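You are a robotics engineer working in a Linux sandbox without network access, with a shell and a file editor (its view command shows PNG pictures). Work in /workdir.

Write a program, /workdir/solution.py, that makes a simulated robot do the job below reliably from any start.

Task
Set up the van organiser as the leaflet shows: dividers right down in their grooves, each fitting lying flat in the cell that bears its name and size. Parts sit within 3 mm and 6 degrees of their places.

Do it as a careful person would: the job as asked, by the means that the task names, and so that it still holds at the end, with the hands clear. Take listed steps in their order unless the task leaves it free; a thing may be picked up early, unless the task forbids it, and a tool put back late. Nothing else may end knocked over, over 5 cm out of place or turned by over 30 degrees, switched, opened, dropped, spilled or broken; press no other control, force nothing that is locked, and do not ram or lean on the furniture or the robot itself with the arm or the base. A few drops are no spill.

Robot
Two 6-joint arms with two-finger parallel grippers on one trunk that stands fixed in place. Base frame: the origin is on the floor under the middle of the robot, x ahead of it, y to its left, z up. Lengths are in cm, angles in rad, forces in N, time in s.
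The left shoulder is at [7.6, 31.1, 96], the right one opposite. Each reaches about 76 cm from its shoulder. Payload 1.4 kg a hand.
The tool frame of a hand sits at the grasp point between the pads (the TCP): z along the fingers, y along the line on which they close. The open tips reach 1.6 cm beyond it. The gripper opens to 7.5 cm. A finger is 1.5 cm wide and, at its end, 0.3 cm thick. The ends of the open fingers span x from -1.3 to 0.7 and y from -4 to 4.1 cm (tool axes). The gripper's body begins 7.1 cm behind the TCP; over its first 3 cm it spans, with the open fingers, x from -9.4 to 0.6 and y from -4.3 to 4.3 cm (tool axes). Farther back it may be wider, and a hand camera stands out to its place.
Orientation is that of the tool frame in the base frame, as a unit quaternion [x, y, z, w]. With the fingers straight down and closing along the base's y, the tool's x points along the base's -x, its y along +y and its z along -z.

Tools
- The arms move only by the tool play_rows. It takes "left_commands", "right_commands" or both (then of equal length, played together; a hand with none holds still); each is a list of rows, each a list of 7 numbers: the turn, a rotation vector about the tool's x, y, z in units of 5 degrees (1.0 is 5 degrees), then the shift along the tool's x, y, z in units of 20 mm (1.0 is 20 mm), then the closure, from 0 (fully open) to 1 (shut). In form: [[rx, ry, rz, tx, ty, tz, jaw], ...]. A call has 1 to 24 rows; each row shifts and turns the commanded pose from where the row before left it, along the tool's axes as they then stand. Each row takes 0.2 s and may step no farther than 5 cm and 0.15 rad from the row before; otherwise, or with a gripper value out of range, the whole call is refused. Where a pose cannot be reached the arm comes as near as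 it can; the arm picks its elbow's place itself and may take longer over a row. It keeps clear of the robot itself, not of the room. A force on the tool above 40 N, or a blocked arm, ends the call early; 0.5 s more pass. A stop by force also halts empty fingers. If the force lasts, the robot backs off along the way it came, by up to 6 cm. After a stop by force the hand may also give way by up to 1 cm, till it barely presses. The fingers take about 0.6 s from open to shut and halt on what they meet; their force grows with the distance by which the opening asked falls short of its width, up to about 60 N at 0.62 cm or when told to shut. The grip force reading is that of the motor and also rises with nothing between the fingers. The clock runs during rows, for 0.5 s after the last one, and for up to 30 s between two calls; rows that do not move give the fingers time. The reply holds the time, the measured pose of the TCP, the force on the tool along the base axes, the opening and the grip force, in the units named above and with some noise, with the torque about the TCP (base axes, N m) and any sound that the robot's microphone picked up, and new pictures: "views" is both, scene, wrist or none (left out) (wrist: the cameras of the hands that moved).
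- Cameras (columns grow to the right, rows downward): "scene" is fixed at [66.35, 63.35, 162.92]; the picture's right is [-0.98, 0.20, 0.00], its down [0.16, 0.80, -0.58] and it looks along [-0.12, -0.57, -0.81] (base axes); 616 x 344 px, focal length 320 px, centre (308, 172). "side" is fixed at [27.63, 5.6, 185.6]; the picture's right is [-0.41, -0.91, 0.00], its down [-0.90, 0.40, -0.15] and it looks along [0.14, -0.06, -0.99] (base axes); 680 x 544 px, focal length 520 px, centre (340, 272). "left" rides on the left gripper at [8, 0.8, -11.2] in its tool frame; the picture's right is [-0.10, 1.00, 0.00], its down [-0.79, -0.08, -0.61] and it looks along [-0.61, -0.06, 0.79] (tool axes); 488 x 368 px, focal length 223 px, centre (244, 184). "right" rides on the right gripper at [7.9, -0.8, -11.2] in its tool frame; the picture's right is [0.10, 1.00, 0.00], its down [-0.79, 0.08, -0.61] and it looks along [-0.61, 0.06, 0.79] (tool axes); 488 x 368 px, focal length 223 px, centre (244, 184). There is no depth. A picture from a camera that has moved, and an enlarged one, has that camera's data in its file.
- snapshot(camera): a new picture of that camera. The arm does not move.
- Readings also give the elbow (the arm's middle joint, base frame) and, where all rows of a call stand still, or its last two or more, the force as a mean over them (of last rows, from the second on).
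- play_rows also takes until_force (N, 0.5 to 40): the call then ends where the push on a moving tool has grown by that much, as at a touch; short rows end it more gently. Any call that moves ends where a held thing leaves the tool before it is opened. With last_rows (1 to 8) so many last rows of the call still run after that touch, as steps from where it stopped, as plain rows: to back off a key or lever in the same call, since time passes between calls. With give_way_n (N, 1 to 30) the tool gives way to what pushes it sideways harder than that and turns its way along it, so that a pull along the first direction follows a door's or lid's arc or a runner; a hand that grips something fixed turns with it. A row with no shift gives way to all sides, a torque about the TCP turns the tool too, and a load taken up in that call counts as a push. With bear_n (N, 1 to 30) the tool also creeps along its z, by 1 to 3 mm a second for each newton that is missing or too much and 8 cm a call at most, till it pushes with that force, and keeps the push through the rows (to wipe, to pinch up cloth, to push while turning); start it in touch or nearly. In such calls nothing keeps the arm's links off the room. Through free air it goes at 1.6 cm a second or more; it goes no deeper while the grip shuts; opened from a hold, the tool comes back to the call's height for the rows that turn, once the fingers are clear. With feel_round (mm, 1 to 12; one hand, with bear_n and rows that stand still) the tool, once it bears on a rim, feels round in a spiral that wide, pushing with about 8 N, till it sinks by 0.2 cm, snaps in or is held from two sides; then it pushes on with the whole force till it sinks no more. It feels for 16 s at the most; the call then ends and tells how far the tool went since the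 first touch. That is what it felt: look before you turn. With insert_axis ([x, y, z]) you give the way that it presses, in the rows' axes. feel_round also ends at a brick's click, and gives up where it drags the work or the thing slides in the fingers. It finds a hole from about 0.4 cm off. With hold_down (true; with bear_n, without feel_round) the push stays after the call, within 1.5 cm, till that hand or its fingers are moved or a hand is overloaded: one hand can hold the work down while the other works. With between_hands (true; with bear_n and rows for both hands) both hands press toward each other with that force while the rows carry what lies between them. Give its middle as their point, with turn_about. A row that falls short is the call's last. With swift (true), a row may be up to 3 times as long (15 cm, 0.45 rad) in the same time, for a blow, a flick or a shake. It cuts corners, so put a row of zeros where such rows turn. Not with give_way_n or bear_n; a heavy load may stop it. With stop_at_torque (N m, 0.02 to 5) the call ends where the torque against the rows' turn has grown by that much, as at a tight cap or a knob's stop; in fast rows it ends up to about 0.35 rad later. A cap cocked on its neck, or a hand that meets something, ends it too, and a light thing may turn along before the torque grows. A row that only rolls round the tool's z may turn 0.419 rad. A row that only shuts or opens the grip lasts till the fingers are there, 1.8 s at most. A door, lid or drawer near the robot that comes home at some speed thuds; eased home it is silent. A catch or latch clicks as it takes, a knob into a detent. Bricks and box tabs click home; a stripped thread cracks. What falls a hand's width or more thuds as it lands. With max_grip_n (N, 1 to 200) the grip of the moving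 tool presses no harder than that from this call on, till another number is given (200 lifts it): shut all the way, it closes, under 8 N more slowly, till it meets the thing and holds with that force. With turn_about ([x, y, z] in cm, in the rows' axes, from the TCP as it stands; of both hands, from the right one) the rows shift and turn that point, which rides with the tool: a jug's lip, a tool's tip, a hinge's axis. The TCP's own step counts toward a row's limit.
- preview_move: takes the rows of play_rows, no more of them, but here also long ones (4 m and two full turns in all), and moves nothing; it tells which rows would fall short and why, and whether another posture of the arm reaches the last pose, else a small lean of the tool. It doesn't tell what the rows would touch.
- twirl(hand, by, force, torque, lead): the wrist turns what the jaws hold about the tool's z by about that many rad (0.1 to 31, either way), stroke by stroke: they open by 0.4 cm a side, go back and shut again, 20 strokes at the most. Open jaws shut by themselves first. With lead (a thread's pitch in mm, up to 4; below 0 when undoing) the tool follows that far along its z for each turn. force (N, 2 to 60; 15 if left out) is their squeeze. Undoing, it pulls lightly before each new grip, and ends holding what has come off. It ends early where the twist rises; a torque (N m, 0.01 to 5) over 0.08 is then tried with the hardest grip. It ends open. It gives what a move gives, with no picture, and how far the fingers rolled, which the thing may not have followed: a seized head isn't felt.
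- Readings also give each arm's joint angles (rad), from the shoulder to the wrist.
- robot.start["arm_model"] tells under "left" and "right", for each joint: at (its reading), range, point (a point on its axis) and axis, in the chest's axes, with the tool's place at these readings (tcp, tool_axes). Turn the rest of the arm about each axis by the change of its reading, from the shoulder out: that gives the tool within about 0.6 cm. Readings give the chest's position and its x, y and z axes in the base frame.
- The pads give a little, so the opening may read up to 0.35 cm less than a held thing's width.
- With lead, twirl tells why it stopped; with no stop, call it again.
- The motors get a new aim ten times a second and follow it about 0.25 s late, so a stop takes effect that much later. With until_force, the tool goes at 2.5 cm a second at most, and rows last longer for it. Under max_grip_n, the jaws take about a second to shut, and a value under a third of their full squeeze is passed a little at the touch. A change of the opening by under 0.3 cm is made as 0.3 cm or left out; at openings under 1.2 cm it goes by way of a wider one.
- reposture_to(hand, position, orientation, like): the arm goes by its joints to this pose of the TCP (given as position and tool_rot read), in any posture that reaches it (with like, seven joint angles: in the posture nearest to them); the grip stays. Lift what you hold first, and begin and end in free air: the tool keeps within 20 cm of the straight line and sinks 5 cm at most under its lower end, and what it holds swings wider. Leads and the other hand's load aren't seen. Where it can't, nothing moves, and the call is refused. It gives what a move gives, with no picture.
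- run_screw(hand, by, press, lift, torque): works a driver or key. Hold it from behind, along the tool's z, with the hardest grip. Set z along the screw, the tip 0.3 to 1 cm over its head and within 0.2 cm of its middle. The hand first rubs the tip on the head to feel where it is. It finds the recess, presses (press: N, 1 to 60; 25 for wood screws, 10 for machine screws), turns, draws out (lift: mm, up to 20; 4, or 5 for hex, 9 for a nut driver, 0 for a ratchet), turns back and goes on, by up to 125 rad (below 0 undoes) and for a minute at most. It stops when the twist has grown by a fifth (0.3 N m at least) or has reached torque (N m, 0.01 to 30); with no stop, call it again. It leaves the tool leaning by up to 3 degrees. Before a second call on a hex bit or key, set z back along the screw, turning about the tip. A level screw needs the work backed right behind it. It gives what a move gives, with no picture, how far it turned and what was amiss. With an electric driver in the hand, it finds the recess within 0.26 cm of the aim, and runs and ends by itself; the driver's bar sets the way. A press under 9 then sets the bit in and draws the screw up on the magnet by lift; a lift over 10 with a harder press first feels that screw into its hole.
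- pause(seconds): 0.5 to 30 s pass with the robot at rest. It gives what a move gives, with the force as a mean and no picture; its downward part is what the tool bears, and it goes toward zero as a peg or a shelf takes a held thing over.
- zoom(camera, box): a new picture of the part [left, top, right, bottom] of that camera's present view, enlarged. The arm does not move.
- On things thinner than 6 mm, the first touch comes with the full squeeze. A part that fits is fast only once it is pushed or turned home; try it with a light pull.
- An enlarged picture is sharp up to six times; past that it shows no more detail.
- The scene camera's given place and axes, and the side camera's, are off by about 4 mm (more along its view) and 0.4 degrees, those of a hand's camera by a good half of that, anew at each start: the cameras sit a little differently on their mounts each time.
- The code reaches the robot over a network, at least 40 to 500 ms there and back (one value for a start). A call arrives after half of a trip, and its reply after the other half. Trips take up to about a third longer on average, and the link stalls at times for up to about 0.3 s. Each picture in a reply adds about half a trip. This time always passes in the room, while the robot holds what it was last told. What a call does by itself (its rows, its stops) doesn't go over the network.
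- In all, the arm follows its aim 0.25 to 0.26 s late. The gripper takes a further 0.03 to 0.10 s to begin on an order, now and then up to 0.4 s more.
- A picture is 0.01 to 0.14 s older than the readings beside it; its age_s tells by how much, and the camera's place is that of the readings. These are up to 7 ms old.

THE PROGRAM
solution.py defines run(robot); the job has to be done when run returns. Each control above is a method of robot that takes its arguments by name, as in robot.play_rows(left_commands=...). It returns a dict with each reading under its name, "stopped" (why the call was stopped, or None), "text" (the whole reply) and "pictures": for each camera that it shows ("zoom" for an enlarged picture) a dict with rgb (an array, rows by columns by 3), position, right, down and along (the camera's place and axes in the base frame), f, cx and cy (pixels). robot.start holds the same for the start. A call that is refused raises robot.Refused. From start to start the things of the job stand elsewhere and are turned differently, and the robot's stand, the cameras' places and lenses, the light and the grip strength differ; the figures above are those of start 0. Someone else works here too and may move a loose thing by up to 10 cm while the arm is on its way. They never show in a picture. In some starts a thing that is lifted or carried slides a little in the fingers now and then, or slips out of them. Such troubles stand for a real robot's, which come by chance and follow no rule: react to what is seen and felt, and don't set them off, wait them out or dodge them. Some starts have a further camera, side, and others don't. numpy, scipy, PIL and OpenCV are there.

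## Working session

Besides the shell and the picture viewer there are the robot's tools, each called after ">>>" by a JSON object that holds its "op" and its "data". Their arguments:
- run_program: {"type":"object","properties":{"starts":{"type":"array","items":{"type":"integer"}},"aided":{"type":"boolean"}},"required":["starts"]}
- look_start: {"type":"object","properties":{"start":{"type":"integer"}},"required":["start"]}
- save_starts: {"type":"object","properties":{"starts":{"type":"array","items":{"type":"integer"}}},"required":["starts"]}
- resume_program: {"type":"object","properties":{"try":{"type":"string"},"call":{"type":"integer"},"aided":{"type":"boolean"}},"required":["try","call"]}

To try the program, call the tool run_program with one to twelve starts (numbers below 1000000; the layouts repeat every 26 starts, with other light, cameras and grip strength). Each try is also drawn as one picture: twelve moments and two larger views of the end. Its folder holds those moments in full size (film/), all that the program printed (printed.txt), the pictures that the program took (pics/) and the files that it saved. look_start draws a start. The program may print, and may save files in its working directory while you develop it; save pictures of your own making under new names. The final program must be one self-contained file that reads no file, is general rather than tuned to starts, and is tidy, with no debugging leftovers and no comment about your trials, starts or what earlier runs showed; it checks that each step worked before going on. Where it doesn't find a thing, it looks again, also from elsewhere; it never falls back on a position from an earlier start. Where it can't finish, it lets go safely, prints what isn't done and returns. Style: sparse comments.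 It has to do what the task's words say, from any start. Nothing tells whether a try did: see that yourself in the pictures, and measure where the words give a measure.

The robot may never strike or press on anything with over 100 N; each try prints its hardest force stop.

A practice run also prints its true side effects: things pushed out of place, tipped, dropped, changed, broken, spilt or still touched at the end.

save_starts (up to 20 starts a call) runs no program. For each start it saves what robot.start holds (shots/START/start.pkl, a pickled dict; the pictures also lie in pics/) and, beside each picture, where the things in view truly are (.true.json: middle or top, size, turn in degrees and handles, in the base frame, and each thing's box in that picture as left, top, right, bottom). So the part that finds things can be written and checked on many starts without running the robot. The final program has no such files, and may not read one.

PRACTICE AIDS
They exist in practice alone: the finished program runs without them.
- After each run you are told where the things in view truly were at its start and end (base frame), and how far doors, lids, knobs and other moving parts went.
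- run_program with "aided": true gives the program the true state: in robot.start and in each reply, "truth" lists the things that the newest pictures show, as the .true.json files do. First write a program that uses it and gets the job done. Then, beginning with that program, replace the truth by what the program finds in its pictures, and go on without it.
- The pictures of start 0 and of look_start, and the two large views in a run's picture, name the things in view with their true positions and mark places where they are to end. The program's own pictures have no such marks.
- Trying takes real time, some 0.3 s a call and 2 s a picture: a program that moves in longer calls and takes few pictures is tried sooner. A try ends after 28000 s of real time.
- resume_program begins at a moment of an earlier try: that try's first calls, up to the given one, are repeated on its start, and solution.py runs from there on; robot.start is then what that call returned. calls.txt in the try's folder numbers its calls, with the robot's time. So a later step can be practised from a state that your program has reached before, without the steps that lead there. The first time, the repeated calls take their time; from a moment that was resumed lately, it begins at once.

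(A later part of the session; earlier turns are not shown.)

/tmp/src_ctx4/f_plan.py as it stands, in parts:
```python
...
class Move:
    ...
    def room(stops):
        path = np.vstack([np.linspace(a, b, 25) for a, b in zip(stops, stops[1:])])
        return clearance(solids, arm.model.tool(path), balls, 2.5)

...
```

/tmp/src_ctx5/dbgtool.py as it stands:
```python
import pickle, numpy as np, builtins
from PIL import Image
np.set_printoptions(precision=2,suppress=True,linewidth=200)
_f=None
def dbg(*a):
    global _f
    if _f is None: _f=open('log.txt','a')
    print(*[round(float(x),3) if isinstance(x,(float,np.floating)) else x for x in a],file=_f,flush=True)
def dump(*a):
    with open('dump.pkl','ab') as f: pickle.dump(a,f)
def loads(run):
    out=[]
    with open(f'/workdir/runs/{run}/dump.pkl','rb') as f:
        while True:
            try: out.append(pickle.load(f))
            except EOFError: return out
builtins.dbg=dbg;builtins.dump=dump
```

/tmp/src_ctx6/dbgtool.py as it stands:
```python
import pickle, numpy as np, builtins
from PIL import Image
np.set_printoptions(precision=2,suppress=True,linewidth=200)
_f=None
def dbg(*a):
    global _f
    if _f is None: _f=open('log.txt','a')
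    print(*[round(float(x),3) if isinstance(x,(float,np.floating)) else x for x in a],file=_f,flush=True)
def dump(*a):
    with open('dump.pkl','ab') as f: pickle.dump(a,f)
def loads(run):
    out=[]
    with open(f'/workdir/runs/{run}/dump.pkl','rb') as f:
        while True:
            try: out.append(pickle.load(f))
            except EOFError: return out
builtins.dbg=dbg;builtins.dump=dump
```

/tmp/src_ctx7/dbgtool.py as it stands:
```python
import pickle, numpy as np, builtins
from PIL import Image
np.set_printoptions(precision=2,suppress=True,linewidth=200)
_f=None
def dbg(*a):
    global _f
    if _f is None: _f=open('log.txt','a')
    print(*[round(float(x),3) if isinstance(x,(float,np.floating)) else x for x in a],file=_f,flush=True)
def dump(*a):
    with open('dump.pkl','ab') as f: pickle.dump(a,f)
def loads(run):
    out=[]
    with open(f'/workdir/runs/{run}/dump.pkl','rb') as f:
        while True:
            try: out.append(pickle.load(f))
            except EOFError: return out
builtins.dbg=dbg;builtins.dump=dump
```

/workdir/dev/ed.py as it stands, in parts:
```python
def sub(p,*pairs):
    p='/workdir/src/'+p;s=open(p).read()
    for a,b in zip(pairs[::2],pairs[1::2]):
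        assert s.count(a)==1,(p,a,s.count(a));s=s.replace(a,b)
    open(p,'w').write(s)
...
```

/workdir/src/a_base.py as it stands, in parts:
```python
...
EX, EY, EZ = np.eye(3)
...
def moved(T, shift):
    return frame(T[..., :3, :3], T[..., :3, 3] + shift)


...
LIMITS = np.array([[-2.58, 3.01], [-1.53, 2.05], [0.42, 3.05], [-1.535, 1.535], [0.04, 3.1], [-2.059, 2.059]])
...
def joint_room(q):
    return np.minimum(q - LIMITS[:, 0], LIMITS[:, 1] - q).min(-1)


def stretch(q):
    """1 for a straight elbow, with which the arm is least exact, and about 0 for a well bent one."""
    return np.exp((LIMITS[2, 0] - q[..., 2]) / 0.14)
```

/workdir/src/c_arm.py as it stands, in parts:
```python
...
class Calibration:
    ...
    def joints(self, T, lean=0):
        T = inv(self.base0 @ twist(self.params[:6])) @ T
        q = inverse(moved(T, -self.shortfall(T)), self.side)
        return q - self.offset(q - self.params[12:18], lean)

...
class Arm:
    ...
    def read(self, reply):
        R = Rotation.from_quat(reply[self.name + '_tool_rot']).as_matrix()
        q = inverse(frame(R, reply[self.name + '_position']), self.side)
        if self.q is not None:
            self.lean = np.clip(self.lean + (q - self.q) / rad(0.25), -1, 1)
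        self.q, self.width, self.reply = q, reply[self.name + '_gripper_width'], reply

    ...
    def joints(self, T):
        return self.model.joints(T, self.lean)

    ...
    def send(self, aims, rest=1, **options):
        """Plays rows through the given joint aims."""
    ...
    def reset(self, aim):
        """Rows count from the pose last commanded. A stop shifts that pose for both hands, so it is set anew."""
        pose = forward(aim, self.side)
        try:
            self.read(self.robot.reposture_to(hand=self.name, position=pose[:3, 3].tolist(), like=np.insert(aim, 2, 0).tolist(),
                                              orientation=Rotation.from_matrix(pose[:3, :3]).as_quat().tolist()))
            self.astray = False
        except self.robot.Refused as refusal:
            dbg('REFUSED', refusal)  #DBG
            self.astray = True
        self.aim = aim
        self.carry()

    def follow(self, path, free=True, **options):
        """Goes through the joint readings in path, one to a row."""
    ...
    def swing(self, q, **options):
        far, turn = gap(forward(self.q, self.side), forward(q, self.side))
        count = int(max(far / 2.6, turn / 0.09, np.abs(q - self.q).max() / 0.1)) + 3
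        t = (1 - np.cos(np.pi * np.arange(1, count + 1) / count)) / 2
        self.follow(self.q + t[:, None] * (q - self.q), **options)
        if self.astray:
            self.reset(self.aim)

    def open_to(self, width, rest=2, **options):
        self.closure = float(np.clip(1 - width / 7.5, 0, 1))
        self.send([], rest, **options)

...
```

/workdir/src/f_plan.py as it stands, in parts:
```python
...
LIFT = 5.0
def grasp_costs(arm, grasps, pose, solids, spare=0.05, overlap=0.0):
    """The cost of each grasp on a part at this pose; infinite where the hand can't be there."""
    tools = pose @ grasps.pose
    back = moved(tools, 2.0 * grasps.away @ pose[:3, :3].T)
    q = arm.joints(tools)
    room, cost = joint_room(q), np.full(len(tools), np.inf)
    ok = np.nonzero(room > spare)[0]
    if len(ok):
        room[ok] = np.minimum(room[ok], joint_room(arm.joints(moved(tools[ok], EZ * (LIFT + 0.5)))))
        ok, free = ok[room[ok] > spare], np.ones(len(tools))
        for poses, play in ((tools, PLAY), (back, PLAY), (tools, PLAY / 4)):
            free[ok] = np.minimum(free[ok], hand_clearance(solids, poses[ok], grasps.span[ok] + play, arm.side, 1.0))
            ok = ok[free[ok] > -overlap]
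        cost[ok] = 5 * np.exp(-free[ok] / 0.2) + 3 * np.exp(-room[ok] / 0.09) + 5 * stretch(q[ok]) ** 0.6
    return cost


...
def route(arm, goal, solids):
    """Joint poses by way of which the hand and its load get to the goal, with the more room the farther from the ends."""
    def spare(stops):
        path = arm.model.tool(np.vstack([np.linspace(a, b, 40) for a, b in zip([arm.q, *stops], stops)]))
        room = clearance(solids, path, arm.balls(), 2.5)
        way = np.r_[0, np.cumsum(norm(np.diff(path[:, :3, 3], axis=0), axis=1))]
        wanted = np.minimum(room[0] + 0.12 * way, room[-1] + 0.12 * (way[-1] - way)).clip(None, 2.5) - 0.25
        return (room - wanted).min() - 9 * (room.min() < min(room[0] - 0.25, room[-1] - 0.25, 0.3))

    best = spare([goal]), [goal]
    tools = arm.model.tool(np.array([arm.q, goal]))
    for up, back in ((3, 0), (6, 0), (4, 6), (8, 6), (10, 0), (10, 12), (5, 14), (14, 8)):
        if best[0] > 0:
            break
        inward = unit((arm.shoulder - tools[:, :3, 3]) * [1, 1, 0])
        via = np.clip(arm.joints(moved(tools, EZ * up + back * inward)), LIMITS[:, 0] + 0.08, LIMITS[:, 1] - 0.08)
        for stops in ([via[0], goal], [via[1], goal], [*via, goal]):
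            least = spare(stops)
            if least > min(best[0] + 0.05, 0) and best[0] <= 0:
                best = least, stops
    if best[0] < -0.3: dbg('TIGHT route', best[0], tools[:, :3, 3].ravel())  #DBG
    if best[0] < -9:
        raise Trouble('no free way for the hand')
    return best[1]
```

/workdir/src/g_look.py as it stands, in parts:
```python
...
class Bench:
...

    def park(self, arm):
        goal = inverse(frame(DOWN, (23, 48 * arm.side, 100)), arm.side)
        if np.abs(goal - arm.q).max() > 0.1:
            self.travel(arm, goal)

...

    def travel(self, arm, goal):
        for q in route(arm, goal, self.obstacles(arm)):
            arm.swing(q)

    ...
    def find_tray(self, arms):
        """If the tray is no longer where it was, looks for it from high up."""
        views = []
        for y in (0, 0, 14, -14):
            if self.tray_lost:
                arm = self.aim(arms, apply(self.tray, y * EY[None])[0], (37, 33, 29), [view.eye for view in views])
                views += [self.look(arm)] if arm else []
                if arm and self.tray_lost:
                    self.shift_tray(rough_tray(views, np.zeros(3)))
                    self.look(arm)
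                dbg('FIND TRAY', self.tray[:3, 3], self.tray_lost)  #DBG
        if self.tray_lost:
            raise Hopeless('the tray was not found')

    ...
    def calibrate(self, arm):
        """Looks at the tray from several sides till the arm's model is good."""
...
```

>>> {"op": "resume_program", "data": {"try": "033_start163", "call": 925, "aided": true}}

```text
start 163: the program ran to its end; ended at 1774 s after 16 calls; force stops 0; side effects: van small elbow is still touched; picture: runs/037_start163/film.png
truly, at the start (base frame, cm): large cross middle [38.9, -29.6, 74.2], turned 36.0 degrees; yellow divider middle [47.8, 42.0, 75.0], turned -90.0 degrees; large tee middle [40.2, -17.2, 74.5], turned 135.0 degrees; yellow divider middle [47.8, 38.6, 75.0], turned -90.0 degrees; large elbow middle [62.1, 33.8, 74.5], turned 122.0 degrees; yellow divider middle [47.8, 35.2, 75.0], turned -90.0 degrees; large coupling middle [40.8, -40.2, 74.5], turned -25.0 degrees; small coupling middle [74.8, 34.4, 73.0], turned 157.0 degrees; yellow divider middle [47.8, 31.8, 75.0], turned -90.0 degrees; small elbow middle [69.2, -23.5, 74.2], turned -103.0 degrees; yellow divider middle [47.8, 28.4, 75.0], turned -90.0 degrees; small tee middle [62.3, -32.8, 74.2], turned -11.0 degrees; yellow divider middle [47.8, 25.0, 75.0], turned -90.0 degrees; small cross middle [55.3, -23.5, 74.2], turned -85.0 degrees; blue thermometer middle [64.8, 52.4, 74.3], turned -90.0 degrees; red thermometer middle [64.8, 59.6, 74.3], turned -90.0 degrees
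truly, at the end (base frame, cm): large cross middle [61.5, 13.7, 74.9], turned 1.0 degrees; yellow divider middle [51.4, 13.8, 75.4], turned -90.0 degrees; large tee middle [61.5, 3.3, 74.9], turned -90.0 degrees; yellow divider middle [51.3, 4.8, 75.4], turned -90.0 degrees; large elbow middle [61.4, -5.8, 74.9], turned -92.0 degrees; yellow divider middle [51.4, -4.2, 75.4], turned -90.0 degrees; large coupling middle [61.6, -13.3, 74.9], turned 1.0 degrees; small coupling middle [74.8, 34.4, 73.0], turned 157.0 degrees; yellow divider middle [61.4, 7.8, 75.4], turned -90.0 degrees; small elbow middle [60.9, 0.6, 91.9], turned -90.0 degrees; yellow divider middle [61.5, -1.1, 75.4], turned -90.0 degrees; small tee middle [51.4, 0.3, 74.6], turned -90.0 degrees; yellow divider middle [61.5, -10.2, 75.4], turned -90.0 degrees; small cross middle [51.4, -10.2, 74.6], turned -90.0 degrees; van organiser middle [56.4, 1.8, 75.2], turned -90.0 degrees; organiser kit board middle [55.3, 2.0, 73.2], turned -90.0 degrees
out 1746.3 [0.15 1.11 0.   0.43 0.67 1.78 0.36] [ 0.3 -2.1 -0.3  0.9  0.8 -0.5] [72.3, -21.84, 96.83] [-2.2 -1.2 -0.9] [56.4, 1.8, 75.2]
3 1747.8 [0.17 1.07 0.   0.48 0.63 1.79 0.37] [ 0.4 -0.3 -1.4  0.6  1.2  0.9] [72.17, -20.59, 97.64] [-2.6 -1.2 -2.5] [56.4, 1.8, 75.2]
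  + 1748.9 [0.17 1.07 0.   0.51 0.62 1.79 0.37] [ 0.3  0.1 -3.3  1.1  1.1  0.9] [71.93, -20.58, 96.87] [-1.9 -1.2 -0.9] [56.4, 1.8, 75.2]
out 1751.0 [0.15 1.12 0.   0.42 0.67 1.78 0.36] [-0.5  0.9  0.6  0.4 -1.  -0.9] [72.29, -21.59, 96.74] [-2.  -0.9 -0.2] [56.4, 1.8, 75.2]
5 1752.9 [0.24 1.07 0.   0.52 0.62 1.81 0.4 ] [ 0.  -0.9 -0.9  0.2  1.1  0.9] [71.2, -16.25, 96.73] [-2.1 -1.1 -1.1] [56.4, 1.8, 75.2]
  + 1754.0 [0.24 1.07 0.   0.52 0.62 1.82 0.41] [-0.  -0.6 -0.8  0.6  0.7  0.8] [71.32, -16.28, 97.22] [-1.9 -1.  -0.8] [56.4, 1.8, 75.2]
out 1756.3 [0.15 1.1  0.   0.44 0.65 1.78 0.36] [-0.4  2.  -0.8  1.6 -1.2 -1. ] [72.4, -21.67, 97.32] [-2.  -0.8 -0.7] [56.4, 1.8, 75.2]
7 1758.6 [0.33 1.03 0.   0.58 0.58 1.85 0.45] [ 0.1 -0.8  0.3  0.3  1.6  1. ] [69.75, -10.77, 97.67] [-1.7 -0.7 -1. ] [56.4, 1.8, 75.2]
  + 1759.7 [0.34 1.03 0.   0.58 0.58 1.86 0.46] [ 0.  -1.1  0.7 -0.   1.   0.8] [69.71, -10.79, 97.47] [-1.6 -0.8 -0.8] [56.4, 1.8, 75.2]
out 1762.5 [0.15 1.1  0.   0.48 0.65 1.78 0.36] [-0.4  2.2 -2.7  1.7 -1.  -0.9] [72.03, -21.69, 96.2] [-1.8 -0.8 -0.3] [56.4, 1.8, 75.2]
9 1765.3 [0.45 0.99 0.   0.72 0.55 1.9  0.52] [-0.2 -0.6 -1.8  0.5  1.1  0.7] [66.14, -4.6, 95.01] [-2.3 -1.  -2.8] [56.4, 1.8, 75.2]
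  + 1766.3 [0.45 0.99 0.   0.74 0.55 1.91 0.52] [-0.2 -0.5 -2.9  0.7  0.9  0.4] [65.92, -4.74, 94.4] [-1.5 -0.6 -0.8] [56.4, 1.8, 75.2]
out 1769.6 [0.15 1.12 0.   0.44 0.68 1.78 0.36] [-0.4  0.8 -0.6  0.5 -0.9 -0.7] [72.08, -21.75, 95.73] [-1.8 -0.9 -0.3] [56.4, 1.8, 75.2]
11 1772.9 [0.57 0.99 0.   0.8  0.54 1.95 0.57] [-0.1 -1.8 -2.2 -0.4  1.1  1. ] [62.19, 1.03, 92.37] [-2.4 -1.1 -2.9] [56.4, 1.8, 75.2]
  + 1774.0 [0.57 0.99 0.   0.79 0.54 1.96 0.58] [-0.2 -2.1 -1.2 -0.8  0.7  0.6] [62.37, 1.1, 92.78] [-1.5 -0.5 -0.9] [56.4, 1.8, 75.2]
```

```bash
cd /workdir && cat > solution.py <<'E'
import sys; sys.path[:0]=['/workdir/src','/workdir/dev']
from dbgtool import *
from h_job import *
def run(robot):
    a=Arm.__new__(Arm);a.robot,a.name,a.side=robot,'right',-1;a.closure=1.0;a.load=None;a.astray=False
    a.lag=rad([[-0.3, -2.1, -0.9, -1.3, -1.1, -0.9], [0.3, 1.4, 0.9, 1.15, 1.1, 0.9]]);a.lean=np.zeros(6);a.q=None;a.read(robot.start)
    a.aim=a.q+rad([0.48,-4.87,5.94,-1.48,0.72,-0.52])
    def z(r):
        T={t['name']:t for t in r.get('truth',[])}
        return T['small elbow']['centre'][2] if 'small elbow' in T else np.nan
    def series(n):
        return np.array([z(a.reply)]+[z(robot.snapshot(camera='scene')) for _ in range(n)])
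    a.reset(a.aim);base=a.q.copy();base[1]-=0.2
    goal=np.array([0.7911, 0.9129, 0.9243, 0.4771, 2.0524, 0.6969]);send=a.send
    for e in (0.43,0.5,0.6,0.7):
        q0=base.copy();q0[1:4]+=np.array([-.5,1,-.5])*(e-q0[2])
        for k in (8,10):
            a.swing(q0,views='scene');s=series(5);print(e,'out',(s-s[-1]).round(1),a.q[2].round(2))
            got=[];a.send=lambda aims,**kw:got.extend(aims)
            a.swing(goal);a.send=send
            send(got[:k],0,views='scene');s=series(5);print(e,k,'  ',(s-s[-1]).round(1))
    print(a.reply['clock'],robot.snapshot(camera='scene').get('clock'),robot.snapshot(camera='scene').get('clock'))
E
```

```text
(no output)
```

>>> {"op": "resume_program", "data": {"try": "033_start163", "call": 925, "aided": true}}

```text
start 163: the program ran to its end; ended at 1822 s after 99 calls; force stops 0; side effects: van small elbow is still touched; picture: runs/038_start163/film.png
truly, at the start (base frame, cm): large cross middle [38.9, -29.6, 74.2], turned 36.0 degrees; yellow divider middle [47.8, 42.0, 75.0], turned -90.0 degrees; large tee middle [40.2, -17.2, 74.5], turned 135.0 degrees; yellow divider middle [47.8, 38.6, 75.0], turned -90.0 degrees; large elbow middle [62.1, 33.8, 74.5], turned 122.0 degrees; yellow divider middle [47.8, 35.2, 75.0], turned -90.0 degrees; large coupling middle [40.8, -40.2, 74.5], turned -25.0 degrees; small coupling middle [74.8, 34.4, 73.0], turned 157.0 degrees; yellow divider middle [47.8, 31.8, 75.0], turned -90.0 degrees; small elbow middle [69.2, -23.5, 74.2], turned -103.0 degrees; yellow divider middle [47.8, 28.4, 75.0], turned -90.0 degrees; small tee middle [62.3, -32.8, 74.2], turned -11.0 degrees; yellow divider middle [47.8, 25.0, 75.0], turned -90.0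 degrees; small cross middle [55.3, -23.5, 74.2], turned -85.0 degrees; blue thermometer middle [64.8, 52.4, 74.3], turned -90.0 degrees; red thermometer middle [64.8, 59.6, 74.3], turned -90.0 degrees
truly, at the end (base frame, cm): large cross middle [61.5, 13.7, 74.9], turned 1.0 degrees; yellow divider middle [51.4, 13.8, 75.4], turned -90.0 degrees; large tee middle [61.5, 3.3, 74.9], turned -90.0 degrees; yellow divider middle [51.3, 4.8, 75.4], turned -90.0 degrees; large elbow middle [61.4, -5.8, 74.9], turned -92.0 degrees; yellow divider middle [51.4, -4.2, 75.4], turned -90.0 degrees; large coupling middle [61.6, -13.3, 74.9], turned 1.0 degrees; small coupling middle [74.8, 34.4, 73.0], turned 157.0 degrees; yellow divider middle [61.4, 7.8, 75.4], turned -90.0 degrees; small elbow middle [62.7, -2.2, 92.9], turned -92.0 degrees; yellow divider middle [61.5, -1.1, 75.4], turned -90.0 degrees; small tee middle [51.4, 0.3, 74.6], turned -90.0 degrees; yellow divider middle [61.5, -10.2, 75.4], turned -90.0 degrees; small cross middle [51.4, -10.2, 74.6], turned -90.0 degrees; van organiser middle [56.4, 1.8, 75.2], turned -90.0 degrees; organiser kit board middle [55.3, 2.0, 73.2], turned -90.0 degrees
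0.43 out [0. 0. 0. 0. 0. 0.] 0.41
0.43 8    [-1.9 -1.8 -0.1  0.   0.   0. ]
0.43 out [0.3 0.  0.  0.  0.  0. ] 0.42
0.43 10    [-3.8 -2.3 -0.9  0.   0.   0. ]
0.5 out [0.8 0.  0.  0.  0.  0. ] 0.45
0.5 8    [-0.1 -0.1  0.   0.   0.   0. ]
0.5 out [0. 0. 0. 0. 0. 0.] 0.47
0.5 10    [-1.3 -1.2 -0.1  0.   0.   0. ]
0.6 out [0. 0. 0. 0. 0. 0.] 0.6
0.6 8    [0.2 0.  0.  0.  0.  0. ]
0.6 out [-0.1  0.   0.   0.   0.   0. ] 0.62
0.6 10    [0.1 0.  0.  0.  0.  0. ]
0.7 out [0. 0. 0. 0. 0. 0.] 0.71
0.7 8    [0. 0. 0. 0. 0. 0.]
0.7 out [0. 0. 0. 0. 0. 0.] 0.71
0.7 10    [-0.1  0.   0.   0.   0.   0. ]
1819.1 None None
```

```bash
cd /workdir && python3 - <<'E'
s=open('solution.py').read()
i=s.index("    for e in (0.43")
s=s[:i]+"""    for e,rows,rest,up in ((0.43,4,1,0),(0.43,10,1,0),(0.43,10,5,0.04),(0.47,6,5,0.04),(0.43,20,1,0),(0.55,0,0,0)):
        q0=base.copy();q0[1:4]+=np.array([-.5,1,-.5])*(e-q0[2])
        a.swing(q0,views='scene');z0=z(a.reply);e1=a.q[2]
        if rows:
            q1=a.q.copy();q1[1:4]+=np.array([-.5,1,-.5])*(0.72-q1[2]);q1[1]-=up;q1[3]+=up
            a.follow(np.linspace(a.q,q1,rows+1)[1:],rest=rest,views='scene');z1=z(a.reply)
            print(e,e1.round(2),rows,rest,'bend',round(z1-z0,1),a.q[2].round(2))
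        got=[];a.send=lambda aims,**kw:got.extend(aims)
        a.swing(goal);a.send=send
        send(got[:10],0,views='scene');s=series(4);print('    swing',(s-s[-1]).round(1))
    for rows in (3,6,12):
        q0=base.copy();q0[1:4]+=np.array([-.5,1,-.5])*(0.43-q0[2])
        a.swing(q0,views='scene');z0=z(a.reply)
        q1=a.q.copy();q1[1:4]+=np.array([-.5,1,-.5])*(0.72-q1[2])
        a.follow(np.linspace(a.q,q1,rows+1)[1:],rest=0,views='scene');print(rows,(series(5)-z0).round(1))
        a.swing(goal)
"""
open('solution.py','w').write(s)
E
```

```text
(no output)
```

>>> {"op": "resume_program", "data": {"try": "033_start163", "call": 925, "aided": true}}

```text
start 163: the program ran to its end; ended at 1849 s after 66 calls; force stops 0; side effects: van small elbow is still touched; picture: runs/039_start163/film.png
truly, at the start (base frame, cm): large cross middle [38.9, -29.6, 74.2], turned 36.0 degrees; yellow divider middle [47.8, 42.0, 75.0], turned -90.0 degrees; large tee middle [40.2, -17.2, 74.5], turned 135.0 degrees; yellow divider middle [47.8, 38.6, 75.0], turned -90.0 degrees; large elbow middle [62.1, 33.8, 74.5], turned 122.0 degrees; yellow divider middle [47.8, 35.2, 75.0], turned -90.0 degrees; large coupling middle [40.8, -40.2, 74.5], turned -25.0 degrees; small coupling middle [74.8, 34.4, 73.0], turned 157.0 degrees; yellow divider middle [47.8, 31.8, 75.0], turned -90.0 degrees; small elbow middle [69.2, -23.5, 74.2], turned -103.0 degrees; yellow divider middle [47.8, 28.4, 75.0], turned -90.0 degrees; small tee middle [62.3, -32.8, 74.2], turned -11.0 degrees; yellow divider middle [47.8, 25.0, 75.0], turned -90.0 degrees; small cross middle [55.3, -23.5, 74.2], turned -85.0 degrees; blue thermometer middle [64.8,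 52.4, 74.3], turned -90.0 degrees; red thermometer middle [64.8, 59.6, 74.3], turned -90.0 degrees
truly, at the end (base frame, cm): large cross middle [61.5, 13.7, 74.9], turned 1.0 degrees; yellow divider middle [51.4, 13.8, 75.4], turned -90.0 degrees; large tee middle [61.5, 3.3, 74.9], turned -90.0 degrees; yellow divider middle [51.3, 4.8, 75.4], turned -90.0 degrees; large elbow middle [61.4, -5.8, 74.9], turned -92.0 degrees; yellow divider middle [51.4, -4.2, 75.4], turned -90.0 degrees; large coupling middle [61.6, -13.3, 74.9], turned 1.0 degrees; small coupling middle [74.8, 34.4, 73.0], turned 157.0 degrees; yellow divider middle [61.4, 7.8, 75.4], turned -90.0 degrees; small elbow middle [52.9, 11.0, 92.7], turned -87.0 degrees; yellow divider middle [61.5, -1.1, 75.4], turned -90.0 degrees; small tee middle [51.4, 0.3, 74.6], turned -90.0 degrees; yellow divider middle [61.5, -10.2, 75.4], turned -90.0 degrees; small cross middle [51.4, -10.2, 74.6], turned -90.0 degrees; van organiser middle [56.4, 1.8, 75.2], turned -90.0 degrees; organiser kit board middle [55.3, 2.0, 73.2], turned -90.0 degrees
0.43 0.43 4 1 bend -4.4 0.76
    swing [0. 0. 0. 0. 0.]
0.43 0.44 10 1 bend -5.2 0.73
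    swing [0.1 0.1 0.  0.  0. ]
0.43 0.37 10 5 bend -4.5 0.74
    swing [0.1 0.  0.  0.  0. ]
0.47 0.43 6 5 bend -1.5 0.75
    swing [0.2 0.  0.  0.  0. ]
0.43 0.46 20 1 bend 0.2 0.7
    swing [0. 0. 0. 0. 0.]
    swing [-0.1 -0.1  0.   0.   0. ]
3 [-4.4 -3.6 -1.8 -0.2  0.5  0.5]
6 [-7.7 -7.5 -5.8 -4.3 -4.  -4. ]
12 [-0.2 -0.2 -0.2 -0.2 -0.2 -0.2]
```

```bash
cd /workdir && cat > dev/w8.py <<'E'
import glob,re,numpy as np
rows=[]
for fn in sorted(glob.glob('/workdir/runs/02[679]_*/log.txt')+glob.glob('/workdir/runs/033_*/log.txt')):
    for l in open(fn):
        if l.startswith('PUT'): put=l
        m=re.match(r'    at \[(.*?)\] (\w+) \[(.*?)\]',l)
        if m:
            q=np.array(m[3].split(),float);rows.append((q[2],fn.split('/')[3],int(fn.split('start')[1].split('/')[0])%26,put.strip()[4:150],m[1]))
e=np.array([r[0] for r in rows]);print(len(e),np.histogram(e,[0,.45,.5,.55,.6,.65,.7,.8,3])[0])
for r in sorted(rows)[:40]: print(*r)
E
python3 dev/w8.py
```

```text
907 [  0   2   1   2   7   8  34 853]
0.46 029_start135 5 elbow 15 right 24.8 from [ 24.7 -32.3  -0.2] to [-15.   -7.1   1. ] w 1.93 skew 0.14 gc 4.9 z [ 0.83 -0.08 -0.56] 2166.4 -1.4  0.7 -0.2  1.3  0.1 -0.9
0.48 026_start39 13 elbow 15 right 16.6 from [ 20.  -33.2  -0.2] to [-14.5   1.9   1. ] w 1.93 z [ 0.68  0.51 -0.53] 1572.4 -1.8  0.1 -1.6 -0.6  0.6  0.1
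0.54 027_start50 24 coupling 15 left 9.2 from [19.  28.2 -0.2] to [-1.5 28.   1. ] w 1.93 skew 0.08 gc 2.1 z [ 0.77 -0.15 -0.62] 1871.3 -0.2 -0.  -1.3 -0.3  0.4  0. 
0.59 026_start9 9 tee 15 right 8.9 from [ 19.3 -31.6  -0.2] to [-15.2 -18.2   1. ] w 1.93 z [ 0.75  0.17 -0.64] 1415.6 -0.1 -1.   0.1 -0.2 -0.2  0. 
0.59 029_start146 16 divider right 3.9 from [-8.6 33.3  1.8] to [-5.2 -6.   2.2] w 0.2 skew 0.0 gc 0.6 z [ 0.76 -0.01 -0.65] 534.3 -3.7  2.4 -1.9 -0.1  0.7  0.2
0.6 033_start146 16 tee 15 right 7.5 from [ 18.1 -35.6  -0.2] to [-6.4 -1.4  1.4] w 1.93 skew 0.0 gc 3.5 z [ 0.63 -0.45 -0.64] 1310.4  0.  -0.2 -0.6  0.1  0.3  0. 
0.6 033_start154 24 coupling 15 left 9.1 from [18.9 28.2 -0. ] to [-0.5 27.   1. ] w 1.93 skew 0.0 gc 1.8 z [ 0.76 -0.19 -0.62] 1915.4 -0.1 -0.3 -0.4  0.   0.  -0.1
0.61 029_start142 12 divider right 4.2 from [-8.5 33.3  1.8] to [-5.1 -6.   2.2] w 0.2 skew 0.0 gc 0.6 z [ 0.76 -0.   -0.64] 512.2 -1.1  0.8 -0.9 -0.2  0.1  0.1
0.61 029_start146 16 tee 15 right 7.4 from [ 18.  -35.6  -0.2] to [-7.3 -2.6  1.4] w 1.93 skew 0.0 gc 3.5 z [ 0.63 -0.45 -0.64] 1420.7  2.4 -0.2  0.9 -0.1  0.1 -0.1
0.62 026_start39 13 elbow 15 right 32.5 from [ 17.8 -34.8  -0.2] to [-15.2   3.    1. ] w 4.552 z [ 0.72 -0.33 -0.62] 1532.0 -0.7 -0.2 -0.6 -1.1 -0.4  0.9
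0.62 033_start164 8 divider right 3.5 from [-8.5 33.3  1.9] to [-5.  -6.2  2.2] w 0.2 skew 0.0 gc 0.6 z [ 0.76  0.   -0.64] 605.0  0.3 -0.   0.4  0.3 -0.4 -0.4
0.63 027_start38 12 divider right 3.6 from [-8.5 33.3  1.9] to [-5.1 -5.9  2.2] w 0.2 skew 0.0 gc 0.6 z [ 0.76  0.   -0.64] 532.3 -1.1  0.8 -0.2 -0.1  0.  -0.1
0.65 033_start156 0 coupling 15 left 13.6 from [15.6 32.   0.4] to [ 7.5 27.   1. ] w 1.93 skew -0.07 gc 5.2 z [ 0.67 -0.09 -0.74] 220.4 -2.5 -0.4 -0.2  1.8 -0.6 -0.1
0.66 033_start146 16 divider right 3.7 from [-8.6 33.3  1.8] to [-5.  -6.   2.2] w 0.2 skew 0.0 gc 0.6 z [ 0.76 -0.01 -0.65] 539.3 -0.7  1.  -0.5 -0.  -0.1  0.7
0.67 033_start163 7 elbow 15 right 6.4 from [ 12.  -23.9   1. ] to [-6.3  8.7  1.4] w 1.93 skew 0.0 gc 2.5 z [ 0.71 -0.09 -0.7 ] 1706.0 -3.7  1.5 -1.7 -0.2 -0.9 -0.1
0.68 027_start65 13 elbow 15 right 17.4 from [ 17.8 -34.8  -0.2] to [-15.2  16.    1. ] w 1.93 skew -0.58 gc 6.0 z [ 0.75  0.38 -0.55] 1624.5 -0.7  0.  -1.4  0.1 -0.6 -0. 
0.68 033_start164 8 coupling 15 left 9.5 from [21.2 30.6 -0.2] to [-5.  14.8  1.4] w 5.594 skew 0.0 gc 4.2 z [ 0.65 -0.44 -0.63] 1437.9 -0.2  0.5 -0.3 -0.4 -1.   0.1
0.69 027_start33 7 elbow 15 right 6.3 from [ 11.9 -24.    1. ] to [-6.6  8.9  1.4] w 1.93 skew 0.0 gc 2.5 z [ 0.71 -0.1  -0.7 ] 1650.2  0.3 -0.3 -0.9 -0.7  0.2  0.1
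0.69 029_start111 7 elbow 15 right 6.2 from [ 11.9 -23.9   1. ] to [-6.4  8.7  1.4] w 1.93 skew 0.0 gc 2.5 z [ 0.71 -0.09 -0.7 ] 1921.6 -2.1  1.  -1.  -0.1 -0.8  0.3
0.69 029_start139 9 tee 15 right 9.6 from [ 19.4 -31.7  -0.2] to [ -5.9 -38.    1. ] w 1.93 skew 0.0 gc 1.7 z [ 0.74  0.17 -0.65] 1463.3  1.9  0.1  1.  -0.3 -1.7  0.1
0.7 027_start42 16 divider right 3.6 from [-8.6 33.3  1.8] to [-5.1 -6.   2.2] w 0.2 skew 0.0 gc 0.6 z [ 0.76 -0.01 -0.65] 581.3  4.9 -3.   1.9  0.4  0.1 -0.3
0.72 026_start11 11 divider right 2.0 from [-8.5 23.   1.9] to [  5.  -12.    2.2] w 0.2 z [ 0.72  0.   -0.69] 266.5  0.6  0.2  0.4  0.1  0.1 -0. 
0.72 026_start48 22 tee 15 right 11.8 from [ 18.6 -31.3  -0.2] to [-15.2   4.2   1. ] w 1.93 z [ 0.71  0.37 -0.6 ] 1580.4 -0.8 -0.2  0.2 -0.2  0.1 -0.1
0.72 026_start5 5 elbow 15 right 7.4 from [ 19.  -24.7  -0.2] to [-12.8   4.    1. ] w 1.93 z [ 0.72  0.02 -0.69] 1763.8  1.  -0.1  0.4  0.3  0.7  0. 
0.72 033_start155 25 elbow 15 right 11.4 from [ 17.9 -27.9  -0.2] to [ -8.4 -27.5   1. ] w 4.552 skew 0.0 gc 5.2 z [ 0.75 -0.15 -0.64] 1699.7 -1.3  0.3 -0.5  0.  -0.  -0.3
0.73 026_start4 4 tee 22 right 7.3 from [3.6 1.6 1.7] to [3.9 1.4 1.7] w 2.596 z [ 0.63  0.1  -0.77] 1226.1  2.  -0.3  1.9 -0.7 -0.2  0.3
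0.73 026_start49 23 divider right 2.1 from [-8.5 29.9  1.8] to [5.  6.  2.2] w 0.2 z [ 0.72  0.   -0.7 ] 501.0  0.8 -0.3 -0.2  0.1  0.  -0.2
0.73 029_start111 7 coupling 15 left 13.9 from [18.6 32.5 -0.2] to [-5.2 14.9  1.4] w 1.93 skew -0.03 gc 6.3 z [ 0.72  0.19 -0.66] 2136.1 -13.5  12.3  -2.3  -1.1  -1.5  -0.1
0.73 029_start134 4 cross 22 left 9.4 from [-14.4 -30.2   1.3] to [ 0.5 31.   1.3] w 2.596 skew 0.0 gc 2.6 z [ 0.73 -0.47 -0.5 ] 978.8 -0.8 -0.1 -0.8  0.4 -0.4 -0.2
0.73 029_start143 13 elbow 15 right 16.3 from [ 20.7 -34.2  -0.2] to [-15.   -0.1   1. ] w 1.93 skew -0.52 gc 4.9 z [ 0.81  0.28 -0.52] 1751.5 -0.9 -0.8 -2.2  0.9 -1.  -0.2
0.73 033_start167 11 divider right 2.0 from [-8.5 23.   1.8] to [  5.  -12.    2.2] w 0.2 skew 0.0 gc 0.5 z [ 0.72  0.   -0.7 ] 268.6  0.  -0.1 -0.6  0.2  0.4 -0.2
0.74 027_start41 15 tee 15 right 5.0 from [ 17.5 -29.    0.3] to [-6.9 -1.7  1.4] w 1.93 skew 0.0 gc 2.9 z [ 0.44  0.43 -0.78] 1457.0 -1.8 -0.3 -1.4  0.2  0.1 -0.3
0.74 029_start135 5 tee 22 right 8.5 from [ 6.3 -2.6  1.7] to [ 6.5 -2.7  1.7] w 2.596 skew 0.0 gc 4.0 z [ 0.65  0.17 -0.74] 1292.4 -0.1  0.3  0.1 -0.6  0.1  0.3
0.74 033_start157 1 cross 22 left 7.1 from [-16.5 -25.1   1.3] to [ 0.5 32.   1.3] w 2.596 skew 0.0 gc 1.7 z [ 0.74 -0.26 -0.62] 1194.3 -1.5 -0.6 -0.8  0.2 -0.5 -0.3
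0.75 029_start133 3 tee 15 right 7.2 from [ 15.5 -36.6   0.8] to [ -5.5 -23.    1. ] w 1.93 skew 0.0 gc 1.2 z [ 0.39 -0.48 -0.78] 1538.3  0.1  0.8 -0.2  0.1 -0.3 -0.2
0.75 029_start135 5 tee 22 right 8.9 from [ 6.4 -2.8  1.7] to [ 6.6 -2.7  1.7] w 2.596 skew 0.0 gc 4.0 z [ 0.65  0.18 -0.74] 1354.9  1.3 -0.2  0.6 -1.   0.3  0.2
0.75 033_start153 23 divider right 2.2 from [-8.5 29.9  1.8] to [5.1 6.  2.2] w 0.2 skew 0.0 gc 0.5 z [ 0.72 -0.   -0.7 ] 454.8 -1.1  0.8 -0.6 -0.4 -0.3  0.4
0.75 033_start157 1 tee 15 right 4.8 from [  7.6 -28.6   1. ] to [-6.8 -1.5  1.4] w 1.93 skew 0.0 gc 1.7 z [ 0.23 -0.42 -0.88] 1892.1 -0.   0.1 -0.3 -0.   0.3  0.1
0.76 027_start29 3 cross 22 left 6.7 from [-12.9 -40.3   1.5] to [ 1.5 29.   1.3] w 2.596 skew 0.0 gc 2.3 z [ 0.42 -0.77 -0.47] 908.8 -1.   0.1  0.1  0.1  0.7  0.2
0.76 027_start50 24 cross 22 left 5.8 from [ 4.5 12.   1.7] to [ 4.7 12.1  1.7] w 2.596 skew 0.0 gc 2.3 z [ 0.67 -0.01 -0.74] 1053.0  0.2  0.1  1.1 -0.4 -0.5 -0.1
```

```bash
cd /workdir && python3 - <<'E'
import sys;sys.path.insert(0,'dev')
from ed import *
sub('a_base.py',"""    return np.exp((LIMITS[2, 0] - q[..., 2]) / 0.14)
""","""    return np.exp((LIMITS[2, 0] - q[..., 2]) / 0.14)


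def bent(q):
    \"\"\"The same posture, drawn in a little if its elbow is nearly straight.\"\"\"
    return q + np.maximum(0, 0.72 - q[..., 2:3]) * [0, -0.5, 1, -0.5, 0, 0]
""")
sub('f_plan.py',"""        via = np.clip(arm.joints(moved(tools, EZ * up + back * inward)), LIMITS[:, 0] + 0.08, LIMITS[:, 1] - 0.08)
""","""        via = np.clip(bent(arm.joints(moved(tools, EZ * up + back * inward))), LIMITS[:, 0] + 0.08, LIMITS[:, 1] - 0.08)
""","""        room[ok] = np.minimum(room[ok], joint_room(arm.joints(moved(tools[ok], EZ * (LIFT + 0.5)))))
""","""        lifted = arm.joints(moved(tools[ok], EZ * (LIFT + 0.5)))
        room[ok], q[ok] = np.minimum(room[ok], joint_room(lifted)), np.minimum(q[ok], lifted)
""")
sub('c_arm.py',"""    def open_to(self""","""    def relax(self):
        \"\"\"The hand dips when a straight elbow begins to bend, so that is done slowly and higher up.\"\"\"
        if self.q[2] < 0.57:
            self.swing(self.q + [0, -0.07, 0, 0.07, 0, 0])
            self.follow(np.linspace(self.q, bent(self.q), 19)[1:], rest=5)

    def open_to(self""")
sub('g_look.py',"""    def travel(self, arm, goal):
""","""    def travel(self, arm, goal):
        arm.relax()
""","""        views = []
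        for arm in self.arms[::-1]:
            self.calibrate(arm)
""","""        views = []
        for arm in self.arms[::-1]:
            arm.reset(arm.q)
            self.calibrate(arm)
""","""A stop shifts that pose for both hands, so it is set anew.""" if 0 else "def park(","def park(")
sub('c_arm.py',"""Rows count from the pose last commanded. A stop shifts that pose for both hands, so it is set anew.""","""Sets the commanded pose, from which rows count. It is unknown at the start and, for both hands, after a stop.""")
E
python3 dev/build.py dev; cat /tmp/w2a.txt | grep -v "8 \[\]"; sed -n 1,20p src/a_base.py
```

```text
"""Sets up the van organiser: six dividers, then the large and the small fittings.

All places are in the tray's frame: origin under its middle, x to the far row, y to the left, cm.
"""
import collections
import contextlib
import functools
import itertools

import cv2
import numpy as np
from scipy.ndimage import gaussian_filter, gaussian_filter1d
from scipy.optimize import linear_sum_assignment
from scipy.spatial.transform import Rotation

rad = np.radians
norm = np.linalg.norm
EX, EY, EZ = np.eye(3)
DOWN = np.diag([-1.0, 1.0, -1.0])
```

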